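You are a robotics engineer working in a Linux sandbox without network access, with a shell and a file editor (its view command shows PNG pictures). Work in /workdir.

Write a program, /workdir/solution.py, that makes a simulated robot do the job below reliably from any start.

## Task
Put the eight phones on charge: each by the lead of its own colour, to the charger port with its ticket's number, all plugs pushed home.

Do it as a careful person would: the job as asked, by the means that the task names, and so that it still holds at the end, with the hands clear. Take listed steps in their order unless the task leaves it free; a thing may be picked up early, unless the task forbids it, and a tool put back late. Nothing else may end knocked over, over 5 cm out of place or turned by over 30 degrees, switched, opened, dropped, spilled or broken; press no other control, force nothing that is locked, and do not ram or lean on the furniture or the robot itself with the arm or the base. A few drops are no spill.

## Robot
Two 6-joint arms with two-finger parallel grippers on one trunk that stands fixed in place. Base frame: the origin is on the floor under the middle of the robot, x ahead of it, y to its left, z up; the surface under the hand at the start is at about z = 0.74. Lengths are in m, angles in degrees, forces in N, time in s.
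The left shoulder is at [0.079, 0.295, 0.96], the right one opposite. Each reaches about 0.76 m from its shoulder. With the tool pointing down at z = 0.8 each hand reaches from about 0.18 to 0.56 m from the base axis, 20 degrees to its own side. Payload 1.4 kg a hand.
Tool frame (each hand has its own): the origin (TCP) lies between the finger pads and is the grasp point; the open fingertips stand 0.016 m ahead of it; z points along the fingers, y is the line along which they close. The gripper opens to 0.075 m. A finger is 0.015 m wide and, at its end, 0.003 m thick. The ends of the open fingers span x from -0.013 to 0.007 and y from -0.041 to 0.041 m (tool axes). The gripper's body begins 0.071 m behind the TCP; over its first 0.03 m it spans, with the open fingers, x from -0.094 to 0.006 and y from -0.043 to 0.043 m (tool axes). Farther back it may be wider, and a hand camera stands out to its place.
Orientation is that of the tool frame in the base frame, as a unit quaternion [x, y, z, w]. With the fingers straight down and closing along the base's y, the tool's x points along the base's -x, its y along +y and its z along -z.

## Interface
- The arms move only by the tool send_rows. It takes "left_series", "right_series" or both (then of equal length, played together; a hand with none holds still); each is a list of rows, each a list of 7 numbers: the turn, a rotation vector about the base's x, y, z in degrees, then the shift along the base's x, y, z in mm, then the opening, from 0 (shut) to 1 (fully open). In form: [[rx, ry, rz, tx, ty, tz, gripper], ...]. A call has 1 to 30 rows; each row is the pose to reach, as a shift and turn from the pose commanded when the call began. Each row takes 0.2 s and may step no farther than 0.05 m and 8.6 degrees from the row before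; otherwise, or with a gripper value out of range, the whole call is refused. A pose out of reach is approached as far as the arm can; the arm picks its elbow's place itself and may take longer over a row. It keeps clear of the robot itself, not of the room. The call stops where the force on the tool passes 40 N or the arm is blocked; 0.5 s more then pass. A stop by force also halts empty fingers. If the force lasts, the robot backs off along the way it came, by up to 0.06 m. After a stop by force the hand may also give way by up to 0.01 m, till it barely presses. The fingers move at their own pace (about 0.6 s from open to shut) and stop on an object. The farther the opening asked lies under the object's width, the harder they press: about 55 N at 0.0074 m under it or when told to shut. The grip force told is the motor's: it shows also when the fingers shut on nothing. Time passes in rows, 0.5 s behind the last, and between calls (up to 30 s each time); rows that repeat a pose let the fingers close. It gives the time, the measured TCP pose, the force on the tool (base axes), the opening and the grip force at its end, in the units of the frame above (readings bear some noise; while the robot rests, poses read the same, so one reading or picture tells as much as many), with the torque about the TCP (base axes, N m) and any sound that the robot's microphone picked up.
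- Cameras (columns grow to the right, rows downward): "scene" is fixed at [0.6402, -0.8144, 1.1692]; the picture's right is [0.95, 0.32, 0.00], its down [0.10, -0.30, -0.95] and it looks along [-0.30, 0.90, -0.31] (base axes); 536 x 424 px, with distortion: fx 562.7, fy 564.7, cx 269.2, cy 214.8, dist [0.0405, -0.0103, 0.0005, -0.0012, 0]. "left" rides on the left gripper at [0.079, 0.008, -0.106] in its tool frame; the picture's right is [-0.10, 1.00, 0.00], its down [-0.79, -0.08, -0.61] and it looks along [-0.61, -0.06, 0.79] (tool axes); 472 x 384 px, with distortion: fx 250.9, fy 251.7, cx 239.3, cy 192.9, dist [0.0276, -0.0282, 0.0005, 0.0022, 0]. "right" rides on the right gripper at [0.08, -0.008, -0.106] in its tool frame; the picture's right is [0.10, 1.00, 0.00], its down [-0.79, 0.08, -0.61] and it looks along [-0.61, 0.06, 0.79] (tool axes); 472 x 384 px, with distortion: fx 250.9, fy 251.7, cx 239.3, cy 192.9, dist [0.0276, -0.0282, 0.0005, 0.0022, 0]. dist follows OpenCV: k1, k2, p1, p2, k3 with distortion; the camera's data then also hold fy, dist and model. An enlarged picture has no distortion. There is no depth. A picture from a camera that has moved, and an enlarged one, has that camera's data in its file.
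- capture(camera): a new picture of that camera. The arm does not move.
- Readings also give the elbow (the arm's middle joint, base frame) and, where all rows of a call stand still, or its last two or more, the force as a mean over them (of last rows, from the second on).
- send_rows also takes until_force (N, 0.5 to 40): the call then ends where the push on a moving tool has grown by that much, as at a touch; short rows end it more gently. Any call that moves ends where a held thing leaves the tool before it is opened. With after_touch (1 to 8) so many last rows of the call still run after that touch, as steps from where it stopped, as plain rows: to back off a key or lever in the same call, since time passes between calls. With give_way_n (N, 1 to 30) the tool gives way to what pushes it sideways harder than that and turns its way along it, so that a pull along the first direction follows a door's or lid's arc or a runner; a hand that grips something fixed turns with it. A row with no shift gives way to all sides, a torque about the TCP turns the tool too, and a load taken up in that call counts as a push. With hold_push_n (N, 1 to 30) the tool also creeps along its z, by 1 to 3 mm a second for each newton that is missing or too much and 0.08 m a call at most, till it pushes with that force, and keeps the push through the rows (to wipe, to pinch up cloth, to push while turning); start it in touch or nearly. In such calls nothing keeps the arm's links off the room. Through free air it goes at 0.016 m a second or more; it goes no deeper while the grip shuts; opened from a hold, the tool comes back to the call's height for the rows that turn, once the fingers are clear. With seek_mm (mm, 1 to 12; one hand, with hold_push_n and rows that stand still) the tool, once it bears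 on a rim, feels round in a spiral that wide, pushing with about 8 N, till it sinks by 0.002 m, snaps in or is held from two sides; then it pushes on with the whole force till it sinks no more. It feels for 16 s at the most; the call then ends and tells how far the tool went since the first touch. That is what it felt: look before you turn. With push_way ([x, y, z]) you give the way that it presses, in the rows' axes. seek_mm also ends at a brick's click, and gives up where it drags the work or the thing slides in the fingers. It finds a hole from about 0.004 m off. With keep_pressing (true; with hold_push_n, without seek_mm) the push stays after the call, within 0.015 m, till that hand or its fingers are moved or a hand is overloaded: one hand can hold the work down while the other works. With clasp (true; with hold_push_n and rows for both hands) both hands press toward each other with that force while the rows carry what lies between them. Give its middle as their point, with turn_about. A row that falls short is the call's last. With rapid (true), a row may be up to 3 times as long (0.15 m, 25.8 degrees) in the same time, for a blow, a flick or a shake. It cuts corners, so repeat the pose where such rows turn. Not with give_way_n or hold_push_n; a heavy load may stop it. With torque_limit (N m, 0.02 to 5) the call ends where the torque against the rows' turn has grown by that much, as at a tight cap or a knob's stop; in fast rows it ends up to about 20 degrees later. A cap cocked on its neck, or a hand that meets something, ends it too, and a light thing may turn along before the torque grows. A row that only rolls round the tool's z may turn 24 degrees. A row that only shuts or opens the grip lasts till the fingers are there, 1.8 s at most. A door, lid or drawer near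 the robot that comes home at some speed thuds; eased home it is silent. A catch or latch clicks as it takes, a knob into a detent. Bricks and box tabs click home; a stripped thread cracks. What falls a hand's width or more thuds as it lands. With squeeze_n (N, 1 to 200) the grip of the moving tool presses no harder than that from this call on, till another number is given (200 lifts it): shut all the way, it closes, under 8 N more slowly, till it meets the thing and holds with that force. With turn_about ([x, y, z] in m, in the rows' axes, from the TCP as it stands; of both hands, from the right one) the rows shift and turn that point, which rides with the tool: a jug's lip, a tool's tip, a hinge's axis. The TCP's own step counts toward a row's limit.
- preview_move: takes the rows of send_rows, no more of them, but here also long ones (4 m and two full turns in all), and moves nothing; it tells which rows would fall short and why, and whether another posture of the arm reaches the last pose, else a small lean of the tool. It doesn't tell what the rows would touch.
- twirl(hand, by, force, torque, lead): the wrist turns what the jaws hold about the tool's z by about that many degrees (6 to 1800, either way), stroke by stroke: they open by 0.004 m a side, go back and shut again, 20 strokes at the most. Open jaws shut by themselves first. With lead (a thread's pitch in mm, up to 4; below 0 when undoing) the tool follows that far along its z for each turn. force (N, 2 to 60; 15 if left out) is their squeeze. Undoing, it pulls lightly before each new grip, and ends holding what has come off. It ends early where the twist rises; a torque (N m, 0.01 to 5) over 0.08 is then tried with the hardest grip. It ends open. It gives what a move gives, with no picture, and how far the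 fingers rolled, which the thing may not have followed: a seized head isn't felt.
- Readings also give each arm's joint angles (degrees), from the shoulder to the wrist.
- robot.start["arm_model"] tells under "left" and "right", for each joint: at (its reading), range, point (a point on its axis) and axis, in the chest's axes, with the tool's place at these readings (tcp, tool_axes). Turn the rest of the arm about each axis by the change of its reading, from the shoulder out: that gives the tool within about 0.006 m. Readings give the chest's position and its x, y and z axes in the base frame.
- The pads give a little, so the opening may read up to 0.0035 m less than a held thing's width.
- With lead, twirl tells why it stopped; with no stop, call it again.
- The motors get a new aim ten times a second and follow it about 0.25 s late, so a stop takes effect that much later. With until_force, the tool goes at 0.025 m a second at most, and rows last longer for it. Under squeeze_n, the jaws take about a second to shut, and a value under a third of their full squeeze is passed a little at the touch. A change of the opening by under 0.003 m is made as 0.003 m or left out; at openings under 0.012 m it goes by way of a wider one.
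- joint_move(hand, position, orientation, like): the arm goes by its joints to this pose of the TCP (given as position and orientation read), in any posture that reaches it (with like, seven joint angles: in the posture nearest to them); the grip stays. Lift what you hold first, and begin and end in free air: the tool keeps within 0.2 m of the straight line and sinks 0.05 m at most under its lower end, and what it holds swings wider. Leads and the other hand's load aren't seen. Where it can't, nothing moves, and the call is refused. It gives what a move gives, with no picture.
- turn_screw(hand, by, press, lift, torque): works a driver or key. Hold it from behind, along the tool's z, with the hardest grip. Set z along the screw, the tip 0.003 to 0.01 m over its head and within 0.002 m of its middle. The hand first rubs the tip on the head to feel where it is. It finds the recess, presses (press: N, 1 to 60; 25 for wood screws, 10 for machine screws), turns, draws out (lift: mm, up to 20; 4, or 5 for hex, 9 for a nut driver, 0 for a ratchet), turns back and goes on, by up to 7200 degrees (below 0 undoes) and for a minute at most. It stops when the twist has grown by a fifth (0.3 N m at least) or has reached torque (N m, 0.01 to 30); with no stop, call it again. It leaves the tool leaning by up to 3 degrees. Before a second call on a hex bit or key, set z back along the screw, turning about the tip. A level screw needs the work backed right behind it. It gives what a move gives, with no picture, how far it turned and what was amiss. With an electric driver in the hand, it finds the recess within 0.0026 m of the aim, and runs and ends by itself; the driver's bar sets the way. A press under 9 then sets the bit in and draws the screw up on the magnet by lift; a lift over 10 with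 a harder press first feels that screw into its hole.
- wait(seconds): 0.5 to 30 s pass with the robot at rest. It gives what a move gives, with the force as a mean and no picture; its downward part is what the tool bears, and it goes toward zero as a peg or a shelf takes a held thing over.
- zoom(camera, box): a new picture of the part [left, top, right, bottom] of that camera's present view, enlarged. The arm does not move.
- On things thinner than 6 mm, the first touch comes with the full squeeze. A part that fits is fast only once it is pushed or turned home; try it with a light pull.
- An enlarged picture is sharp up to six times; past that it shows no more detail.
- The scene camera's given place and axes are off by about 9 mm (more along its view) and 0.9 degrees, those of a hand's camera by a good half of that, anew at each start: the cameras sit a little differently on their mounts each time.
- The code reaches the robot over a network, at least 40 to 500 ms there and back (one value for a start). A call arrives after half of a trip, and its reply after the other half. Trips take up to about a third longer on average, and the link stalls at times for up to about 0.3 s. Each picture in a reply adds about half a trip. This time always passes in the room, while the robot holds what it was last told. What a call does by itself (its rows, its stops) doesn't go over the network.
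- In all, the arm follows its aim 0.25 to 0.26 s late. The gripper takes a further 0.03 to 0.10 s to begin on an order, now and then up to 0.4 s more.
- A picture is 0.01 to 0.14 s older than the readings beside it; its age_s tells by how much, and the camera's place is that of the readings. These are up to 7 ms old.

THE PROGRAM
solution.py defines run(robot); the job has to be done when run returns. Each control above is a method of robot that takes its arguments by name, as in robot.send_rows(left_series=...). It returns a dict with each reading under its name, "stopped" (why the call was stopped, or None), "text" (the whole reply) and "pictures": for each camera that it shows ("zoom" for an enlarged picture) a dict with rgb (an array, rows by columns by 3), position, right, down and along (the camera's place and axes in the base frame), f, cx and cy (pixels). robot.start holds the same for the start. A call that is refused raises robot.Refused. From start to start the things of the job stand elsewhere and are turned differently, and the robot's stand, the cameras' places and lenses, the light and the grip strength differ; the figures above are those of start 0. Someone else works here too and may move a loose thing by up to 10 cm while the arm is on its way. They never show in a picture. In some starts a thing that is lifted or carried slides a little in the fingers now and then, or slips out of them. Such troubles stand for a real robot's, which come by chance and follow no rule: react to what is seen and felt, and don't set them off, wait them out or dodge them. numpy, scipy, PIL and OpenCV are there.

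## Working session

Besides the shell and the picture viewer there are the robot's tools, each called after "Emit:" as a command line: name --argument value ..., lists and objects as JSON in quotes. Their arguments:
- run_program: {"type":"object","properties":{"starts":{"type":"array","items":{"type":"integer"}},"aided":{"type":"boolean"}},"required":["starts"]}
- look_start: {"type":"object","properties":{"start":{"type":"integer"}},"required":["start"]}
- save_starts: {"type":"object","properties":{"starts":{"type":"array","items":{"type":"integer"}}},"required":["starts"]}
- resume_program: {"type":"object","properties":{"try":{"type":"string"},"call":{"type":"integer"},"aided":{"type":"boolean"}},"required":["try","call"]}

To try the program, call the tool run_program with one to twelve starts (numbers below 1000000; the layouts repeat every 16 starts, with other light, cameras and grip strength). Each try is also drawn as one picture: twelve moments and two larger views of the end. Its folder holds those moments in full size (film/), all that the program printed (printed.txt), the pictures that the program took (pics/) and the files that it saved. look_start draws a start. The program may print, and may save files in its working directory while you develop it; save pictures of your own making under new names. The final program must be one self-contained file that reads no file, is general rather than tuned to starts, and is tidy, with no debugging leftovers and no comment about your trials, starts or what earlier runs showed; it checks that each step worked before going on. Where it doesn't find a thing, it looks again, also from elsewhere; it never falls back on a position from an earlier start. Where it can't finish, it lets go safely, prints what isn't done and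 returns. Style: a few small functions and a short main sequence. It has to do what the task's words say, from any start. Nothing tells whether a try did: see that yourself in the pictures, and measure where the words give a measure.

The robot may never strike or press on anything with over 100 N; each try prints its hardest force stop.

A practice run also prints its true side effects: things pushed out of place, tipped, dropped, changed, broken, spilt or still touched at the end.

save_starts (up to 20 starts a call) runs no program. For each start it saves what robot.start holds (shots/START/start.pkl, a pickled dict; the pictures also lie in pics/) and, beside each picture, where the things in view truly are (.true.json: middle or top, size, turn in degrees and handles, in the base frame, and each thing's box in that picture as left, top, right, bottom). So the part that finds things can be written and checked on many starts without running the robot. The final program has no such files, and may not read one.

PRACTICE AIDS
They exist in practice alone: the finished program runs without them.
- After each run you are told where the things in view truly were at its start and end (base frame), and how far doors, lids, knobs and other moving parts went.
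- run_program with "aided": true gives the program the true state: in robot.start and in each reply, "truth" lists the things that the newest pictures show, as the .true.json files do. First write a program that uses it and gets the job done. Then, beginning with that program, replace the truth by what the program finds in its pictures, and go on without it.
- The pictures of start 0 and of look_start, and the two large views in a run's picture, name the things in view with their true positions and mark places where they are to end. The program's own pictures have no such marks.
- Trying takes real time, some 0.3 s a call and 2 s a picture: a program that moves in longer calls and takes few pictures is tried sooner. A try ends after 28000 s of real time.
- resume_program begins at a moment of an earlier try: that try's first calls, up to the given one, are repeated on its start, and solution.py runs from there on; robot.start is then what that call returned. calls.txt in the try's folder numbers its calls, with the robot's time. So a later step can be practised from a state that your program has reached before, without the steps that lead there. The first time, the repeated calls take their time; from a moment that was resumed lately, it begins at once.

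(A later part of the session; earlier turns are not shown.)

```bash
cd /workdir; ls; wc -l src/*.py; cat src/a_core.py
```

```text
ba.py
ba2.py
base.py
cal.pkl
ed.py
ev_held.py
geo.py
kin.py
lay.py
lm.py
m.py
mk.sh
mock.py
mont.py
off.py
pics
res.py
runs
shots
solution.py
src
src_012
src_014
src_016
src_017
src_019
start0
summ.py
t.py
t2.py
t3.py
t4.py
t5.py
t6.py
t7.py
t8.py
t9.py
v
  422 src/a_core.py
  285 src/b_plugs.py
  657 src/c_work.py
   93 src/dbg.py
   17 src/x1.py
   39 src/x2.py
  103 src/x3.py
   21 src/x4.py
   18 src/x5.py
   13 src/x6.py
    4 src/x7.py
    9 src/x8.py
 1681 total
"""Put eight phones on charge.

All places are in the rack's frame: the origin lies on the table under the middle of the charger's
front, x runs into the rack, y along it to the left, z up. Each hand camera finds its own place
from the ports and labels, and each arm learns from that how far its readings are off.
"""
from collections import namedtuple
from contextlib import suppress
from itertools import cycle, product

import cv2
import numpy as np
from scipy.ndimage import uniform_filter
from scipy.optimize import linear_sum_assignment
from scipy.spatial.transform import Rotation

X, Y, Z = np.eye(3)
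DEG = np.pi / 180
TABLE = 0.74

# The rack, slot by slot from the left.
SPACING = 0.082
ROW = (3.5 - np.arange(8)) * SPACING
MARKS = {
    "port": np.array([[0.0, y, 0.020] for y in ROW]),
    "label": np.array([[0.015, y, 0.038] for y in ROW]),
    "socket": np.array([[0.0441, y - 0.028, 0.0575] for y in ROW]),
}
TICKETS = np.array([[0.0836, y - 0.028, 0.0632] for y in ROW])

# The rear corner of the fingertips, in the tool's frame.
TIP = np.array([0.006, 0.0, 0.016])
OPENING = 0.075


class Trouble(Exception):
    """A step didn't work."""


# ---------------------------------------------------------------- geometry

def pose(turn=(0, 0, 0), shift=(0, 0, 0)):
    matrix = np.eye(4)
    matrix[:3, :3] = cv2.Rodrigues(np.array(turn, float))[0]
    matrix[:3, 3] = shift
    return matrix


def inverse(matrix):
    return np.linalg.inv(matrix)


def carry(matrix, points):
    return np.asarray(points) @ matrix[:3, :3].T + matrix[:3, 3]


def gap(start, goal):
    """The turn and the shift that lead from one pose to another, in the outer frame's axes."""
    turn = Rotation.from_matrix(goal[:3, :3] @ start[:3, :3].T).as_rotvec()
    return np.r_[turn, goal[:3, 3] - start[:3, 3]]


def shifted(matrix, shift):
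    return pose(shift=shift) @ matrix


def line(start, goal, speed, turning=7.5 * DEG):
    """The poses that lead to a goal in even steps."""
    way = gap(start, goal)
    count = int(max(np.linalg.norm(way[:3]) / turning, np.linalg.norm(way[3:]) / speed)) + 1
    return [pose(way[:3] * part, start[:3, 3] + way[3:] * part) @ shifted(start, -start[:3, 3])
            for part in np.arange(1, count + 1) / count]


def hand_pose(tip, pitch, yaw=0.0):
    """The tool with its fingertips at a place, leaning forward from straight down by pitch."""
    return pose(Z * yaw, tip) @ pose(Y * (np.pi - pitch)) @ pose(shift=-TIP)


def hand_yaw(tool):
    return np.arctan2(-tool[0, 1], tool[1, 1])


def refine(mean, cov, misfit, start=None, scales=(30, 10, 4, 2, 2)):
    """The likeliest state and its covariance, from a prior and misfits in units of their noise."""
    state = np.array(mean if start is None else start, float)
    prior = info = np.linalg.inv(cov)
    for scale in scales:
        miss = misfit(state)
        slope = np.array([misfit(state + step) - miss for step in np.eye(len(state)) * 1e-6]).T * 1e6
        weight = 1 / (1 + (miss / scale) ** 2)
        info = prior + slope.T @ (weight[:, None] * slope)
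        state -= np.linalg.solve(info, slope.T @ (weight * miss) + prior @ (state - mean))
    return state, np.linalg.inv(info)


def disc(size):
    return cv2.getStructuringElement(cv2.MORPH_ELLIPSE, (size, size))


def peak_offset(before, at, after):
    return (before - after) / (2 * np.minimum(before - 2 * at + after, -1e-9))


# ---------------------------------------------------------------- pictures

class View:
    """A picture, its lens, and the pose of its camera."""

    def __init__(self, picture, place):
        self.rgb = picture["rgb"].astype(np.float32)
        self.focal = np.array([picture["f"], picture.get("fy", picture["f"])], float)
        self.centre = np.array([picture["cx"], picture["cy"]]) - 0.5
        self.dist = np.array(picture.get("dist", np.zeros(5)), float)
        self.place = place

    def project(self, points, place=None):
        local = carry(inverse(self.place if place is None else place), points)
        x, y = np.moveaxis(local[..., :2] / np.maximum(local[..., 2:], 1e-3), -1, 0)
        k1, k2, p1, p2, k3 = self.dist
        r2 = np.minimum(x * x + y * y, 2.0)
        grow = 1 + r2 * (k1 + r2 * (k2 + r2 * k3))
        u = x * grow + 2 * p1 * x * y + p2 * (r2 + 2 * x * x)
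        v = y * grow + 2 * p2 * x * y + p1 * (r2 + 2 * y * y)
        return np.stack([u, v], -1) * self.focal + self.centre

    def holds(self, pixels, margin=0):
        size = np.array(self.rgb.shape[1::-1])
        return np.all((pixels >= margin) & (pixels <= size - 1 - margin), axis=-1)

    def pixel_size(self, point):
        return max(carry(inverse(self.place), point)[2], 1e-3) / self.focal[0]

    def sample(self, pixels, image=None):
        return cv2.remap(self.rgb if image is None else image, pixels.astype(np.float32), None,
                         cv2.INTER_LINEAR)

    def flatten(self, points, image=None):
        """What the picture shows at a grid of places."""
        return self.sample(self.project(points), image)


def grid(centre, across, up, columns, rows):
    """Places round a centre, so many steps to each side."""
    a, b = np.meshgrid(np.arange(-columns, columns + 1), np.arange(-rows, rows + 1))
    return centre + a[..., None] * across + b[..., None] * up


def mark_pattern(kind, step):
    """How a mark of the rack looks, the part of it that counts, and its upright direction."""
    half, up = {"port": ((0.010, 0.0057), Z), "socket": ((0.0072, 0.0035), Z),
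                "label": ((0.019, 0.0148), X)}[kind]
    spots = np.abs(grid(0, X * step, Y * step, int(half[0] / step), int(half[1] / step)))

    def box(width, height):
        inside = np.clip((np.array([width, height]) / 2 - spots[..., :2]) / step + 0.5, 0, 1)
        return inside.prod(-1).astype(np.float32)

    if kind == "port":
        return box(0.0145, 0.0069) - 1.15 * box(0.013, 0.0053), box(1, 1), up
    if kind == "socket":
        return -box(0.0088, 0.0034), box(1, 1), up
    return box(0.0277, 0.0248), 1 - np.ceil(box(0.016, 0.023)), up


def mark_scores(view, kind, centre, reach):
    """Places within reach (across, up) of a centre, and how like a mark the picture is at each."""
    size = view.pixel_size(centre)
    step = max(size / 2, 0.0004 if kind == "label" else 0.00015, min(reach) / 60)
    pattern, mask, up = mark_pattern(kind, step)
    tall = step / np.linalg.norm(view.project(centre + up * step) - view.project(centre))
    pattern = cv2.GaussianBlur(pattern, (0, 0), 0.7 * size / step, sigmaY=min(0.7 * tall / step, 8))
    columns, rows = (np.array(reach) / step).astype(int) + 1
    spots = grid(centre, Y * step, up * step, columns + pattern.shape[1] // 2, rows + pattern.shape[0] // 2)
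    flat = view.flatten(spots)
    flat = flat.max(2) if kind == "socket" else flat.mean(2)
    scores = cv2.matchTemplate(flat, pattern, cv2.TM_CCOEFF_NORMED, mask=mask)
    scores[~(np.abs(scores) <= 1)] = 0
    return grid(centre, Y * step, up * step, columns, rows), scores


def find_mark(view, kind, centre, reach):
    """The pixel of a mark that should lie within reach of a place, or None."""
    if not view.holds(view.project(centre), 4) or view.pixel_size(centre) * view.focal[0] < 0.05:
        return None
    spots, scores = mark_scores(view, kind, centre, (reach, reach))
    i, j = np.unravel_index(scores.argmax(), scores.shape)
    if scores[i, j] < 0.84 or not (0 < i < len(scores) - 1 and 0 < j < len(scores[0]) - 1):
        return None
    return view.project(spots[i, j] + (spots[i, j + 1] - spots[i, j]) * peak_offset(*scores[i, j - 1:j + 2])
                        + (spots[i + 1, j] - spots[i, j]) * peak_offset(*scores[i - 1:i + 2, j]))


def find_fingertip(view, pixel, reach):
    """The end of a dark finger near a pixel, against the mat. Fingers point up the picture."""
    corner = np.maximum(pixel - reach, 0).astype(int)
    window = cv2.GaussianBlur(view.rgb, (0, 0), 1.0)[corner[1]:int(pixel[1]) + reach, corner[0]:int(pixel[0]) + reach]
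    mat = np.median(view.rgb[:int(pixel[1])], axis=(0, 1))
    relative = window / mat
    grey = relative[..., 1] < 0.955 * relative[..., ::2].mean(2)
    dark = grey & (relative[..., 1] < 0.8) & (np.ptp(window, axis=2) < 0.3 * window.max(2))
    parts = cv2.connectedComponents(cv2.morphologyEx(dark.astype(np.uint8), cv2.MORPH_OPEN, disc(5)))[1]
    rows, columns = np.nonzero(parts == np.bincount(parts[-1], minlength=2)[1:].argmax() + 1)
    if not len(rows) or rows.min() == 0:
        return None
    end = rows <= rows.min() + 2
    return corner + [columns[end].mean(), rows[end].mean() - 1.5]


# ---------------------------------------------------------------- the arms

class Arm:
    """One arm, with a running estimate of how its true pose differs from its readings."""

    JOINTS = [0, 1, 3, 4, 5, 6]
    # The estimate: joint offsets, sag under gravity, the camera's mount, the rack's place, play.
    OFFSET, SAG, MOUNT, RACK, PLAY = slice(0, 6), slice(6, 9), slice(9, 15), slice(15, 19), slice(19, 25)
    PLAY_SIZE = np.r_[[0.25 * DEG] * 3, [0.001] * 3]
    DOUBT = np.r_[[0.01 * DEG, 0.7 * DEG, 0.7 * DEG, 3.5 * DEG, 2 * DEG, 3.5 * DEG], [0.02, 0.03, 0.06],
                  [0.7 * DEG] * 3, [0.005, 0.005, 0.009], [4 * DEG, 0.05, 0.05, 0.004], PLAY_SIZE]

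    def __init__(self, robot, side):
        self.robot, self.side, self.sign = robot, side, 1 if side == "left" else -1
        start, model = robot.start, robot.start["arm_model"][side]
        self.axes = np.array(model["axis"])[self.JOINTS]
        self.axes /= np.linalg.norm(self.axes, axis=1, keepdims=True)
        self.points = np.array(model["point"])[self.JOINTS]
        self.home = np.array(model["at"])[self.JOINTS] * DEG
        self.limits = np.array(model["range"])[self.JOINTS] * DEG
        self.chest = pose(shift=start["chest position"])
        self.tool = pose(Rotation.from_matrix(np.array(model["tool_axes"]).T).as_rotvec(), model["tcp"])
        self.lens = start["pictures"][side]
        turn = Rotation.from_matrix(np.array([self.lens[k] for k in ("right", "down", "along")]).T)
        self.mount = inverse(self.chest @ self.tool) @ pose(turn.as_rotvec(), self.lens["position"])
        self.state, self.cov = np.zeros(25), np.diag(self.DOUBT ** 2)
        self.state[self.RACK] = [0, 0.52, 0.1, TABLE]
        self.joints, self.reply, self.opening = self.home, start, OPENING
        self.parked, self.heard, self.white, self.colours = False, set(), np.ones(3), None

    def call(self, control, **arguments):
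        try:
            reply = getattr(self.robot, control)(**arguments)
        except self.robot.Refused as refusal:
            raise Trouble(str(refusal))
        self.heard |= {sound for sound in ("snap", "pop") if sound in reply["text"]}
        return reply

    def chain(self, joints):
        """The tool's pose in the base frame, and each joint's axis and a point on it."""
        link, axes, points = self.chest, [], []
        for axis, point, angle in zip(self.axes, self.points, joints - self.home):
            axes.append(link[:3, :3] @ axis)
            points.append(carry(link, point))
            turn = pose(axis * angle)
            turn[:3, 3] = point - turn[:3, :3] @ point
            link = link @ turn
        return link @ self.tool, np.array(axes), np.array(points)

    def levers(self, joints):
        tool, axes, points = self.chain(joints)
        weight = (tool[:3, 3] + points[5]) / 2
        return (np.cross(weight - points[1:4], -Z) * axes[1:4]).sum(1) - [0.35, 0.25, 0.0]

    def base(self, state=None):
        """The robot's base frame, seen from the rack."""
        rack = (self.state if state is None else state)[self.RACK]
        return inverse(pose(Z * rack[0], rack[1:]))

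    def true_pose(self, joints=None, state=None, levers=None):
        joints = self.joints if joints is None else joints
        state = self.state if state is None else state
        levers = self.levers(joints) if levers is None else levers
        bent = joints + state[self.OFFSET] + np.r_[0, state[self.SAG] * levers, 0, 0]
        return self.base(state) @ self.chain(bent)[0] @ pose(*state[self.PLAY].reshape(2, 3))

    def camera_on_tool(self, state=None):
        return self.mount @ pose(*(self.state if state is None else state)[self.MOUNT].reshape(2, 3))

    def camera(self):
        return self.true_pose() @ self.camera_on_tool()

    def solve(self, goal):
        """The joint readings at which the tool truly has a pose, or None if it is out of reach."""
        joints = np.array([0, 30, 100, 30, 90, 0]) * DEG
        for _ in range(30):
            miss = gap(self.true_pose(joints), goal)
            if np.abs(miss).max() < 2e-5:
                inside = (joints > self.limits[:, 0] + 3 * DEG) & (joints < self.limits[:, 1] - 3 * DEG)
                return joints if inside.all() and joints[2] > 28 * DEG else None
            tool, axes, points = self.chain(joints)
            turn = self.base()[:3, :3].T
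            slope = np.hstack([axes @ turn, np.cross(axes, tool[:3, 3] - points) @ turn]).T
            step = np.linalg.solve(slope.T @ slope + 1e-6 * np.eye(6), slope.T @ miss)
            joints = joints + step / max(1, np.abs(step).max() / 0.4)
        return None

    def note(self, reply):
        """Take in new readings. The farther the arm went, the less is known of its play."""
        joints = np.array(reply[self.side + "_joint angles"])[self.JOINTS] * DEG
        keep = np.ones(25)
        keep[self.PLAY] = 0.85 * np.exp(-np.abs(joints - self.joints).max() / (25 * DEG))
        self.state = self.state * keep
        self.cov = self.cov * np.outer(keep, keep) + np.diag((1 - keep ** 2) * self.DOUBT ** 2)
        self.joints, self.reply = joints, reply

    def reading(self, name):
        return np.array(self.reply[f"{self.side}_{name}"])

    def play(self, way):
        """Go from the first of some poses, in the readings' terms, through the others: one a row."""
        for first in range(0, len(way) - 1, 30):
            steps = [gap(way[first], goal) for goal in way[first + 1:first + 31]]
            rows = [np.r_[step[:3] / DEG, step[3:] * 1000, self.opening / OPENING].round(4).tolist() for step in steps]
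            self.note(self.call("send_rows", **{self.side + "_series": rows}))
            if self.reply["stopped"]:
                raise Trouble(self.reply["stopped"])

    def reach(self, goal):
        joints = self.solve(goal)
        if joints is None:
            raise Trouble("out of reach")
        return joints

    def move(self, *goals, speed=0.035, rest=1):
        """Go through true poses in straight lines."""
        way = [self.chain(self.joints)[0]]
        for goal in goals:
            way += line(way[-1], self.chain(self.reach(goal))[0], speed)
        self.play(way + way[-1:] * rest)

    def set_opening(self, width):
        self.opening = width
        self.play([np.eye(4)] * 2)

    def let_go(self):
        """If the fingers are down among the cords, open them a little and draw them straight up."""
        height = 0.1 - carry(self.true_pose(), TIP)[2]
        if height > 0.005:
            self.set_opening(self.opening or float(self.reading("width")) + 0.012)
            now = self.chain(self.joints)[0]
            self.play([now] + line(now, shifted(now, Z * (height + 0.005)), 0.02))

    def learn(self, view, points, pixels, noise):
        """Correct the estimate so that known places fall on their pixels."""
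        levers = self.levers(self.joints)

        def misfit(state):
            place = self.true_pose(state=state, levers=levers) @ self.camera_on_tool(state)
            return (view.project(points, place) - pixels).ravel() / noise
        return refine(self.state, self.cov, misfit)

    def locate(self, view, doubts=(0.02,)):
        """Find the camera's place from the marks in its picture. Gives how many it found."""
        settled, found = (self.state, self.cov), []
        for reach, kinds in [(doubt, ["label"]) for doubt in (*doubts, 0.012)] + [(0.005, MARKS), (0.002, MARKS)]:
            marks = [(point, find_mark(view, kind, point, reach)) for kind in kinds for point in MARKS[kind]]
            found = [(point, pixel) for point, pixel in marks if pixel is not None]
            if found:
                self.state, self.cov = settled
                self.state, self.cov = self.learn(view, *map(np.array, zip(*found)), 0.2)
                view.place = self.camera()
        return len(found)

    def capture(self):
        return View(self.call("capture", camera=self.side)["pictures"][self.side], self.camera())

    def look(self):
        view = self.capture()
        self.locate(view)
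        return view

    def zoom(self, point, times):
        """An enlarged picture round a place."""
        view = View(self.lens, self.camera())
        size = np.array(view.rgb.shape[1::-1])
        corner = np.clip(view.project(point) - size / times / 2, 0, size - size / times)
        box = [int(value) for value in (*corner, *(corner + size / times))]
        return View(self.call("zoom", camera=self.side, box=box)["pictures"]["zoom"], view.place)

    def assume_rack(self, view, shift, state, cov):
        """Start afresh from an earlier estimate, with the rack moved along by a shift."""
        place = shifted(view.place, -shift)
        rack = self.state[self.RACK] + np.r_[0, self.base()[:3, :3].T @ shift]
        self.state, self.cov, view.place = state.copy(), cov, place
        self.state[self.RACK] = rack
        return self.locate(view, (0.038, 0.025))

    def find_rack(self):
        """Lock on to the label ahead, then count along the row to its end on this arm's side."""
        state, cov = self.state.copy(), self.cov
        end, outward = MARKS["label"][0 if self.sign > 0 else -1], self.sign * SPACING * Y
        for x, y in ((0.33, 0.15), (0.30, 0.22), (0.28, 0.1), (0.36, 0.28), (0.25, 0.2)):
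            self.state, self.cov = state.copy(), cov
            self.move(self.base() @ hand_pose([x, 0.1 + self.sign * y, 0.93], 35 * DEG))
            view = self.capture()
            ahead = np.r_[view.place[:2, 3] + [0.32, -self.sign * 0.03], end[2]]
            spots, scores = mark_scores(view, "label", ahead, (0.08, 0.16))
            shifts = spots[np.unravel_index(scores.argmax(), scores.shape)] - MARKS["label"]
            if self.assume_rack(view, min(shifts, key=np.linalg.norm), state, cov) < 5:
                continue
            last = max(n for n in range(-7, 8) if n == -7 or find_mark(view, "label", end + n * outward, 0.008) is not None)
            if view.holds(view.project(end + (last + 1) * outward), 12):
                if self.assume_rack(view, last * outward, state, cov) >= 6:
                    return view
        raise Trouble("the charger wasn't found")

    def find_fingers(self):
        """Find how the camera sits on the hand from where it sees the open fingertips."""
        corners = TIP + np.outer([-1, 1], Y) * (self.reading("width") / 2 + 0.0023)
        view = self.zoom(carry(self.true_pose(), TIP), 2.0)
        expected = view.project(corners, self.camera_on_tool())
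        pixels = [find_fingertip(view, pixel, 60) for pixel in expected]
        if any(pixel is None for pixel in pixels):
            return False

        def misfit(state):
            return (view.project(corners, self.camera_on_tool(state)) - pixels).ravel() / 0.8
        state, cov = refine(self.state, self.cov, misfit, scales=(1e3,) * 3)
        if np.abs(misfit(state)).max() > 3 or np.abs(state[self.MOUNT][3:]).max() > 0.03:
            return False
        self.state, self.cov = state, cov
        return True
```

```bash
cd /workdir; cat src/b_plugs.py
```

```text
# ---------------------------------------------------------------- phones and colours

def chroma(rgb):
    """Hue and saturation as a point in a plane, with greys at the origin."""
    red, green, blue = np.moveaxis(rgb / (rgb.max(-1, keepdims=True) + 0.03), -1, 0)
    return np.stack([red - (green + blue) / 2, 0.866 * (green - blue)], -1)


def label_white(view):
    patches = [view.flatten(grid(label, Y * 0.001, X * 0.001, 11, 9)).reshape(-1, 3)
               for label in MARKS["label"] if view.holds(view.project(label), 15)]
    return np.median([np.percentile(patch, 80, axis=0) for patch in patches], axis=0)


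def digit_shape(view, centre, half_width, half_length):
    """The big dark figure on a white card that lies flat, scaled to a common height."""
    step = 0.00025
    card = view.flatten(grid(centre, Y * step, X * step, int(half_width / step), int(half_length / step))).mean(2)
    ink = 1 - np.clip(card / np.percentile(card, 80), 0, 1)
    _, parts, stats, _ = cv2.connectedComponentsWithStats((ink > 0.4).astype(np.uint8))
    if len(stats) < 2:
        return np.zeros(28 * 36)
    left, top, width, height, _ = stats[1 + stats[1:, cv2.CC_STAT_AREA].argmax()]
    spots = grid([left + (width - 1) / 2, top + (height - 1) / 2], X[:2] * height / 32, Y[:2] * height / 32, 14, 17)
    shape = cv2.GaussianBlur(view.sample(spots, ink), (0, 0), 1.2).ravel()
    return (shape - shape.mean()) / np.linalg.norm(shape - shape.mean())


def phone_colour(view, slot):
    return np.median(view.flatten(grid(TICKETS[slot] - X * 0.031, Y * 0.001, X * 0.001, 20, 3)), axis=(0, 1))


def read_rack(arms):
    """For each phone, its colour and the slot of the port whose number is on its ticket."""
    for height in (0.16, 0.18, 0.14):
        colours, tickets, labels = [], [], []
        for slot in range(8):
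            if slot % 2 == 0:
                arm, view = look_from(arms, [-0.03, ROW[slot] - 0.055, height], 30 * DEG)
                arm.white = label_white(view)
            view = arm.zoom((MARKS["label"][slot] * 2 + TICKETS[slot]) / 3, 2.8)
            colours.append(phone_colour(view, slot) / arm.white)
            tickets.append(digit_shape(view, TICKETS[slot], 0.016, 0.02))
            labels.append(digit_shape(view, MARKS["label"][slot], 0.0115, 0.0112))
        alike = np.array(tickets) @ np.array(labels).T
        ports = linear_sum_assignment(-alike)[1]
        if alike[range(8), ports].min() > 0.9:
            return np.array(colours), ports
    raise Trouble("the tickets couldn't be read")


def colour_masks(view, white, colours):
    """For each lead, how much each pixel looks like it. The last of the colours is the mat's."""
    rgb = cv2.GaussianBlur(view.rgb, (0, 0), 0.6) / np.float32(white)
    tint = chroma(rgb)
    apart = np.array([np.hypot(tint[..., 0] - a, tint[..., 1] - b) for a, b in np.float32(chroma(colours))])
    masks = [np.clip(0.5 + (np.delete(apart, lead, 0).min(0) - apart[lead]) / 0.08, 0, 1) for lead in range(8)]
    # The white lead is told from grey things by its brightness against the mat.
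    pale = np.linalg.norm(chroma(colours), axis=1).argmin()
    mat = rgb[..., 1][apart[-1] < 0.04]
    bright = rgb.min(-1) / (np.median(mat) if len(mat) > 0.1 * apart[0].size else np.percentile(rgb, 97) / 2)
    masks[pale] = np.clip(masks[pale] + np.clip(bright - 1.3, 0, 1) * 3 * (apart[pale] < 0.16), 0, 1)
    masks[pale] *= np.clip((bright - 0.75) / 0.35, 0, 1)
    return np.float32(masks)


# ---------------------------------------------------------------- plugs

class Shape:
    """A kind of plug. Its frame: the middle of the body's front, x along the tongue, z up."""

    def __init__(self, length, width, height, tongue):
        self.length, self.width, self.height, self.tongue = length, width, height, tongue
        angles = np.array([0, 45, 90, 90, 135, 180, 180, 225, 270, 270, 315, 360]) * DEG
        corners = np.repeat([[1, 1], [-1, 1], [-1, -1], [1, -1]], 3, axis=0) * (np.array([width, height]) / 2 - 0.0014)
        ring = np.c_[np.cos(angles), np.sin(angles)]
        self.body = np.vstack([np.c_[np.full(12, x), corners + ring * radius]
                               for x, radius in ((0, 0.0014), (0.001 - length, 0.0014), (-length, 0.0005))])
        self.boot = np.vstack([np.c_[np.full(12, -length - x), ring * radius] for x, radius in ((0, 0.0035), (0.008, 0.0023), (0.012, 0.0018))])

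    def lying(self, x, y, yaw, on_edge=False):
        return pose(Z * yaw, [x, y, (self.width if on_edge else self.height) / 2]) @ pose(X * on_edge * np.pi / 2)


ALL_ROUND = np.arange(0, 360, 10) * DEG
WIDE, SLIM = Shape(0.026, 0.017, 0.0095, 0.009), Shape(0.026, 0.013, 0.0085, 0.006)


def paint(size, *point_sets):
    """The pixels that some convex outlines cover."""
    canvas = np.zeros(size, np.uint8)
    for points in point_sets:
        cv2.fillConvexPoly(canvas, cv2.convexHull(np.round(points * 16).astype(np.int32)), 1, shift=4)
    return canvas


def cord_behind(view, mask, shape, place):
    """How clearly the mask holds a thin cord that leaves a plug's boot, straight or bent."""
    lengths, bends = np.meshgrid(np.arange(4, 29, 2) * 0.001, np.linspace(-70, 70, 20))
    normals = np.stack([np.sin(lengths * bends), np.cos(lengths * bends), 0 * bends], -1)
    boot = pose(Z * heading(place), carry(place, -X * (shape.length + 0.01)) - Z * 0.001)
    arcs = [carry(boot, (Y - normals) / bends[..., None] + normals * aside) for aside in (0, -0.005, 0.005)]
    cord, left, right = [view.flatten(arc, mask) for arc in arcs]
    seen = view.holds(view.project(arcs[0])).sum(1)
    return min(((cord * (1 - (left + right) / 2)).sum(1) / np.maximum(seen, 3)).max() / 0.75, 1)


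def match_plug(view, mask, shape, centre, reach, yaws, on_edge=False):
    """The lying pose near a place that best covers the mask, and how well it does."""
    step, half, eye = 0.001, 32, view.place[:3, 3]
    centre = np.r_[centre[:2], 0.0045]
    spots = grid(centre, X * step, Y * step, half + int(reach / step), half + int(reach / step))
    flat = view.flatten(spots, mask) * (spots[..., 0] < 0.012)
    best = (-1, None)
    for yaw in yaws:
        place = shape.lying(*centre[:2], yaw, on_edge) @ pose(shift=X * shape.length / 2)
        rays = [carry(place, part) - eye for part in (shape.body, shape.boot)]
        body, boot = [(eye + ray * (centre[2] - eye[2]) / ray[:, 2:] - centre)[:, :2] / step + half for ray in rays]
        inside = paint((2 * half + 1,) * 2, body, boot)
        around = cv2.dilate(paint(inside.shape, body), disc(9)) & ~inside
        scores = cv2.matchTemplate(flat, np.float32((inside - 1.0 * around) / inside.sum()), cv2.TM_CCORR)
        i, j = np.unravel_index(scores.argmax(), scores.shape)
        place = shifted(place, spots[i + half, j + half] - centre)
        score = scores[i, j] - 0.05 * on_edge - 0.15 * (1 - cord_behind(view, mask, shape, place))
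        if score > best[0]:
            best = score, place
    return best


def outline_points(view, shape, place):
    """Points round the body's outline, in the plug's frame, and the outward direction at each."""
    pixels = view.project(carry(place, shape.body))
    hull = cv2.convexHull(pixels.astype(np.float32), returnPoints=False).ravel()
    boot = cv2.convexHull(view.project(carry(place, shape.boot)).astype(np.float32))
    size, points, normals = view.pixel_size(place[:3, 3]), [], []
    for first, second in zip(hull, np.roll(hull, -1)):
        along = pixels[second] - pixels[first]
        normal = np.array([along[1], -along[0]]) / max(np.linalg.norm(along), 1e-6)
        count = int(np.linalg.norm(along) * size / 0.0006 + 0.5)
        for part in (np.arange(count) + 0.5) / max(count, 1):
            if cv2.pointPolygonTest(boot, tuple(pixels[first] + part * along), True) * size < -0.001:
                points.append(shape.body[first] * (1 - part) + shape.body[second] * part)
                normals.append(normal * np.sign(normal @ (pixels[first] - pixels.mean(0))))
    return np.array(points), np.array(normals)


def between_fingers(view, shape, place, tool, points):
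    """Which points of a held plug the fingers don't hide."""
    eye = carry(inverse(place), view.place[:3, 3])
    depth = carry(inverse(tool) @ place, np.vstack([eye, points]))[:, 0] - TIP[0]
    passing = eye[1] + (points[:, 1] - eye[1]) * depth[0] / (depth[0] - depth[1:])
    return (depth[1:] > 0.001) | (np.abs(passing) < shape.width / 2 - 0.0008)


def edges_near(view, mask, pixels, normals, reach):
    """Where the mask, or else any even patch, ends near each pixel, and whether it clearly does."""
    steps = np.arange(-2 * reach - 6, 2 * reach + 7) / 2
    places = pixels[:, None] + steps[:, None] * normals[:, None]
    kernel = np.array([[1, 2, 2, 2, 2, 2, 0, -2, -2, -2, -2, -2, -1]], np.float32) / 11
    contrast = np.abs(cv2.filter2D(np.log(view.sample(places) + 15), -1, kernel)).max(2)
    drops = 0.6 * cv2.filter2D(view.sample(places, mask), -1, kernel) + 0.5 * np.tanh(contrast / 0.4)
    best = 6 + (drops - 0.2 * np.abs(steps) / reach)[:, 6:-6].argmax(1)
    rows = np.arange(len(pixels))
    fine = np.clip(peak_offset(*(drops[rows, best + k] for k in (-1, 0, 1))), -1, 1)
    return pixels + (steps[best] + fine / 2)[:, None] * normals, (drops[rows, best] > 0.25) & view.holds(pixels, 3)


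def undimmed(view, mask, body):
    """Dark fingers mirror a plug's colour, so pixels much dimmer than its body count less."""
    value = cv2.GaussianBlur(view.rgb.max(2), (0, 0), 0.6)
    inside = paint(mask.shape, view.project(body)) * mask > 0.8
    return mask * np.clip(value / np.percentile(value[inside], 30) / 0.6, 0, 1) ** 2 if inside.any() else mask


def fit_plug(sights, shape, expected, doubt, tool=None):
    """The pose at which a plug's outline lies on its masks in some views, and the share of it that does.

    The doubt tells how far it may be turned and shifted from the expected pose, about its middle.
    The state's last number is how much wider than the plug its outline looks."""
    middle = pose(shift=-X * shape.length / 2)

    def placed(state):
        return expected @ middle @ pose(state[:3], state[3:6]) @ inverse(middle)

    def misfit(state):
        place = placed(state)
        return np.concatenate([(((view.project(carry(place, points)) - edges) * normals).sum(1) * size + state[6]) * clear / 0.0004
                               for view, size, points, normals, edges, clear in outlines])
    state = np.zeros(7)
    sights = [(view, undimmed(view, mask, carry(expected, shape.body))) for view, mask in sights]
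    for reach in (0.004, 0.003, 0.0015, 0.001):
        place, outlines = placed(state), []
        for view, mask in sights:
            size, (points, normals) = view.pixel_size(place[:3, 3]), outline_points(view, shape, place)
            if tool is not None:
                seen = between_fingers(view, shape, place, tool, points)
                points, normals = points[seen], normals[seen]
            edges = edges_near(view, mask, view.project(carry(place, points)), normals, int(reach / size) + 2)
            outlines.append((view, size, points, normals, *edges))
        state = refine(np.zeros(7), np.diag(np.r_[doubt, 0.00015] ** 2), misfit, state, (reach / 0.0016,) * 2)[0]
    allowed = np.concatenate([clear * (0.75 + size / 0.0008) for _, size, *_, clear in outlines])
    return placed(state), np.mean(np.abs(misfit(state)) < allowed)


def best_fit(sights, shape, starts, doubt, tool=None):
    return max((fit_plug(sights, shape, start, doubt, tool) for start in starts), key=lambda fit: fit[1])


def fit_lying(sight, shape, start):
    """Fit a plug that lies flat. Where its twin touches it, the start may be a plug's width off."""
    upright, across = np.abs(start[2, :3]), np.cross(Z, start[:3, 0])
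    doubt = np.r_[DEG + upright * 10 * DEG, 0.0043 - upright * 0.004]
    fit = fit_plug([sight], shape, start, doubt)
    if fit[1] > 0.8:
        return fit
    other = best_fit([sight], shape, [shifted(start, across * aside) for aside in (-0.014, -0.007, 0.007, 0.014)], doubt)
    return other if other[1] > fit[1] + 0.1 else fit


def best_match(view, mask, shape, centre, yaws):
    return max((match_plug(view, mask, shape, centre, 0.014, yaws, on_edge) for on_edge in (False, True)),
               key=lambda match: match[0])


def plug_spots(view, mask):
    """The few places on the table where the mask is thick and stands alone."""
    spots = grid(np.array([-0.13, view.place[1, 3], 0.0045]), X * 0.001, Y * 0.001, 160, 240)
    flat = view.flatten(spots, mask) * (spots[..., 0] < 0.012)
    flat -= cv2.dilate(cv2.erode(flat, disc(45)), disc(61)).clip(0, flat)
    thick = cv2.GaussianBlur(cv2.blur(flat, (13, 13)) - cv2.blur(flat, (61, 61)), (0, 0), 1.5)
    peaks = np.argwhere((thick > 0.25) & (thick == cv2.dilate(thick, disc(31))))
    return [spots[i, j] for i, j in sorted(peaks, key=lambda peak: -thick[tuple(peak)])[:4]]


def likely_plugs(view, mask, shapes):
    """Scores, kinds and poses of what may be lying plugs of some kinds, the best first."""
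    matches = [[best_match(view, mask, shape, spot, ALL_ROUND) for shape in shapes] for spot in plug_spots(view, mask)]
    scores = np.array([[score for score, _ in match] for match in matches]).reshape(-1, len(shapes))
    # The clear finds are of different kinds.
    kinds, clear = scores.argmax(1), np.flatnonzero(scores.max(1) > 0.6)
    rows, columns = linear_sum_assignment(-scores[clear])
    kinds[clear[rows]] = columns
    found = [(match[kind][0], shapes[kind], match[kind][1]) for match, kind in zip(matches, kinds)]
    return sorted([(score, shape, place) for score, shape, place in found
                   if score > 0.38 and view.holds(view.project(carry(place, shape.body)), 15).all()],
                  key=lambda find: -find[0])


def raised_poses(sights, shape, near):
    """Poses for a plug that may be propped up or hang in the air, from its masks in several pictures."""
    step, steps = 0.0015, np.arange(-30, 31)
    centre = np.r_[near[:2], 0.03]
    cube = centre + np.stack(np.meshgrid(steps, steps, steps, indexing="ij"), -1) * step
    filled = np.mean([view.flatten(cube.reshape(61, -1, 3), mask) for view, mask in sights], 0).reshape(cube.shape[:3])
    filled *= (cube[..., 2] > -0.002) & (cube[..., 0] < 0.002)
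    middles = np.array(np.unravel_index(uniform_filter(filled, 7).argsort(None)[-400:], filled.shape)).T
    points = np.vstack([shape.body * [0.96, 0.85, 0.85], np.outer(np.arange(2, 20, 2) * 0.001 + shape.length, -X)])
    found = []
    for angles in product(range(0, 360, 15), range(-15, 61, 15), range(-60, 91, 30)):
        place = pose(Rotation.from_euler("ZYX", angles, degrees=True).as_rotvec()) @ pose(shift=X * shape.length / 2)
        cells = np.clip(middles[:, None] + np.round(carry(place, points) / step).astype(int), 0, 60)
        scores = filled[cells[..., 0], cells[..., 1], cells[..., 2]].mean(1)
        found.append((scores.max(), shifted(place, cube[tuple(middles[scores.argmax()])])))
    return [place for _, place in sorted(found, key=lambda match: -match[0])[:8]]


def bridged(cord):
    """Where a cord passes unseen: it runs on in a line to both sides. Pixels are millimetres."""
    cord, passing = cv2.dilate(cord, disc(3)), np.zeros_like(cord)
    for angle, half_gap in product(ALL_ROUND[:18], (4, 7, 11, 15)):
        steps = np.outer([-1, 1], half_gap + np.array([0, 3, 6])).ravel()
        kernel = np.zeros((45, 45), np.uint8)
        kernel[tuple(22 + np.int32(np.round(np.outer([np.sin(angle), np.cos(angle)], steps))))] = 1
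        passing |= cv2.erode(cord, kernel, borderValue=0)
    return passing & ~cord


def heading(place):
    return np.arctan2(place[1, 0], place[0, 0])


def wrapped(angle):
    return (angle + np.pi) % (2 * np.pi) - np.pi
```

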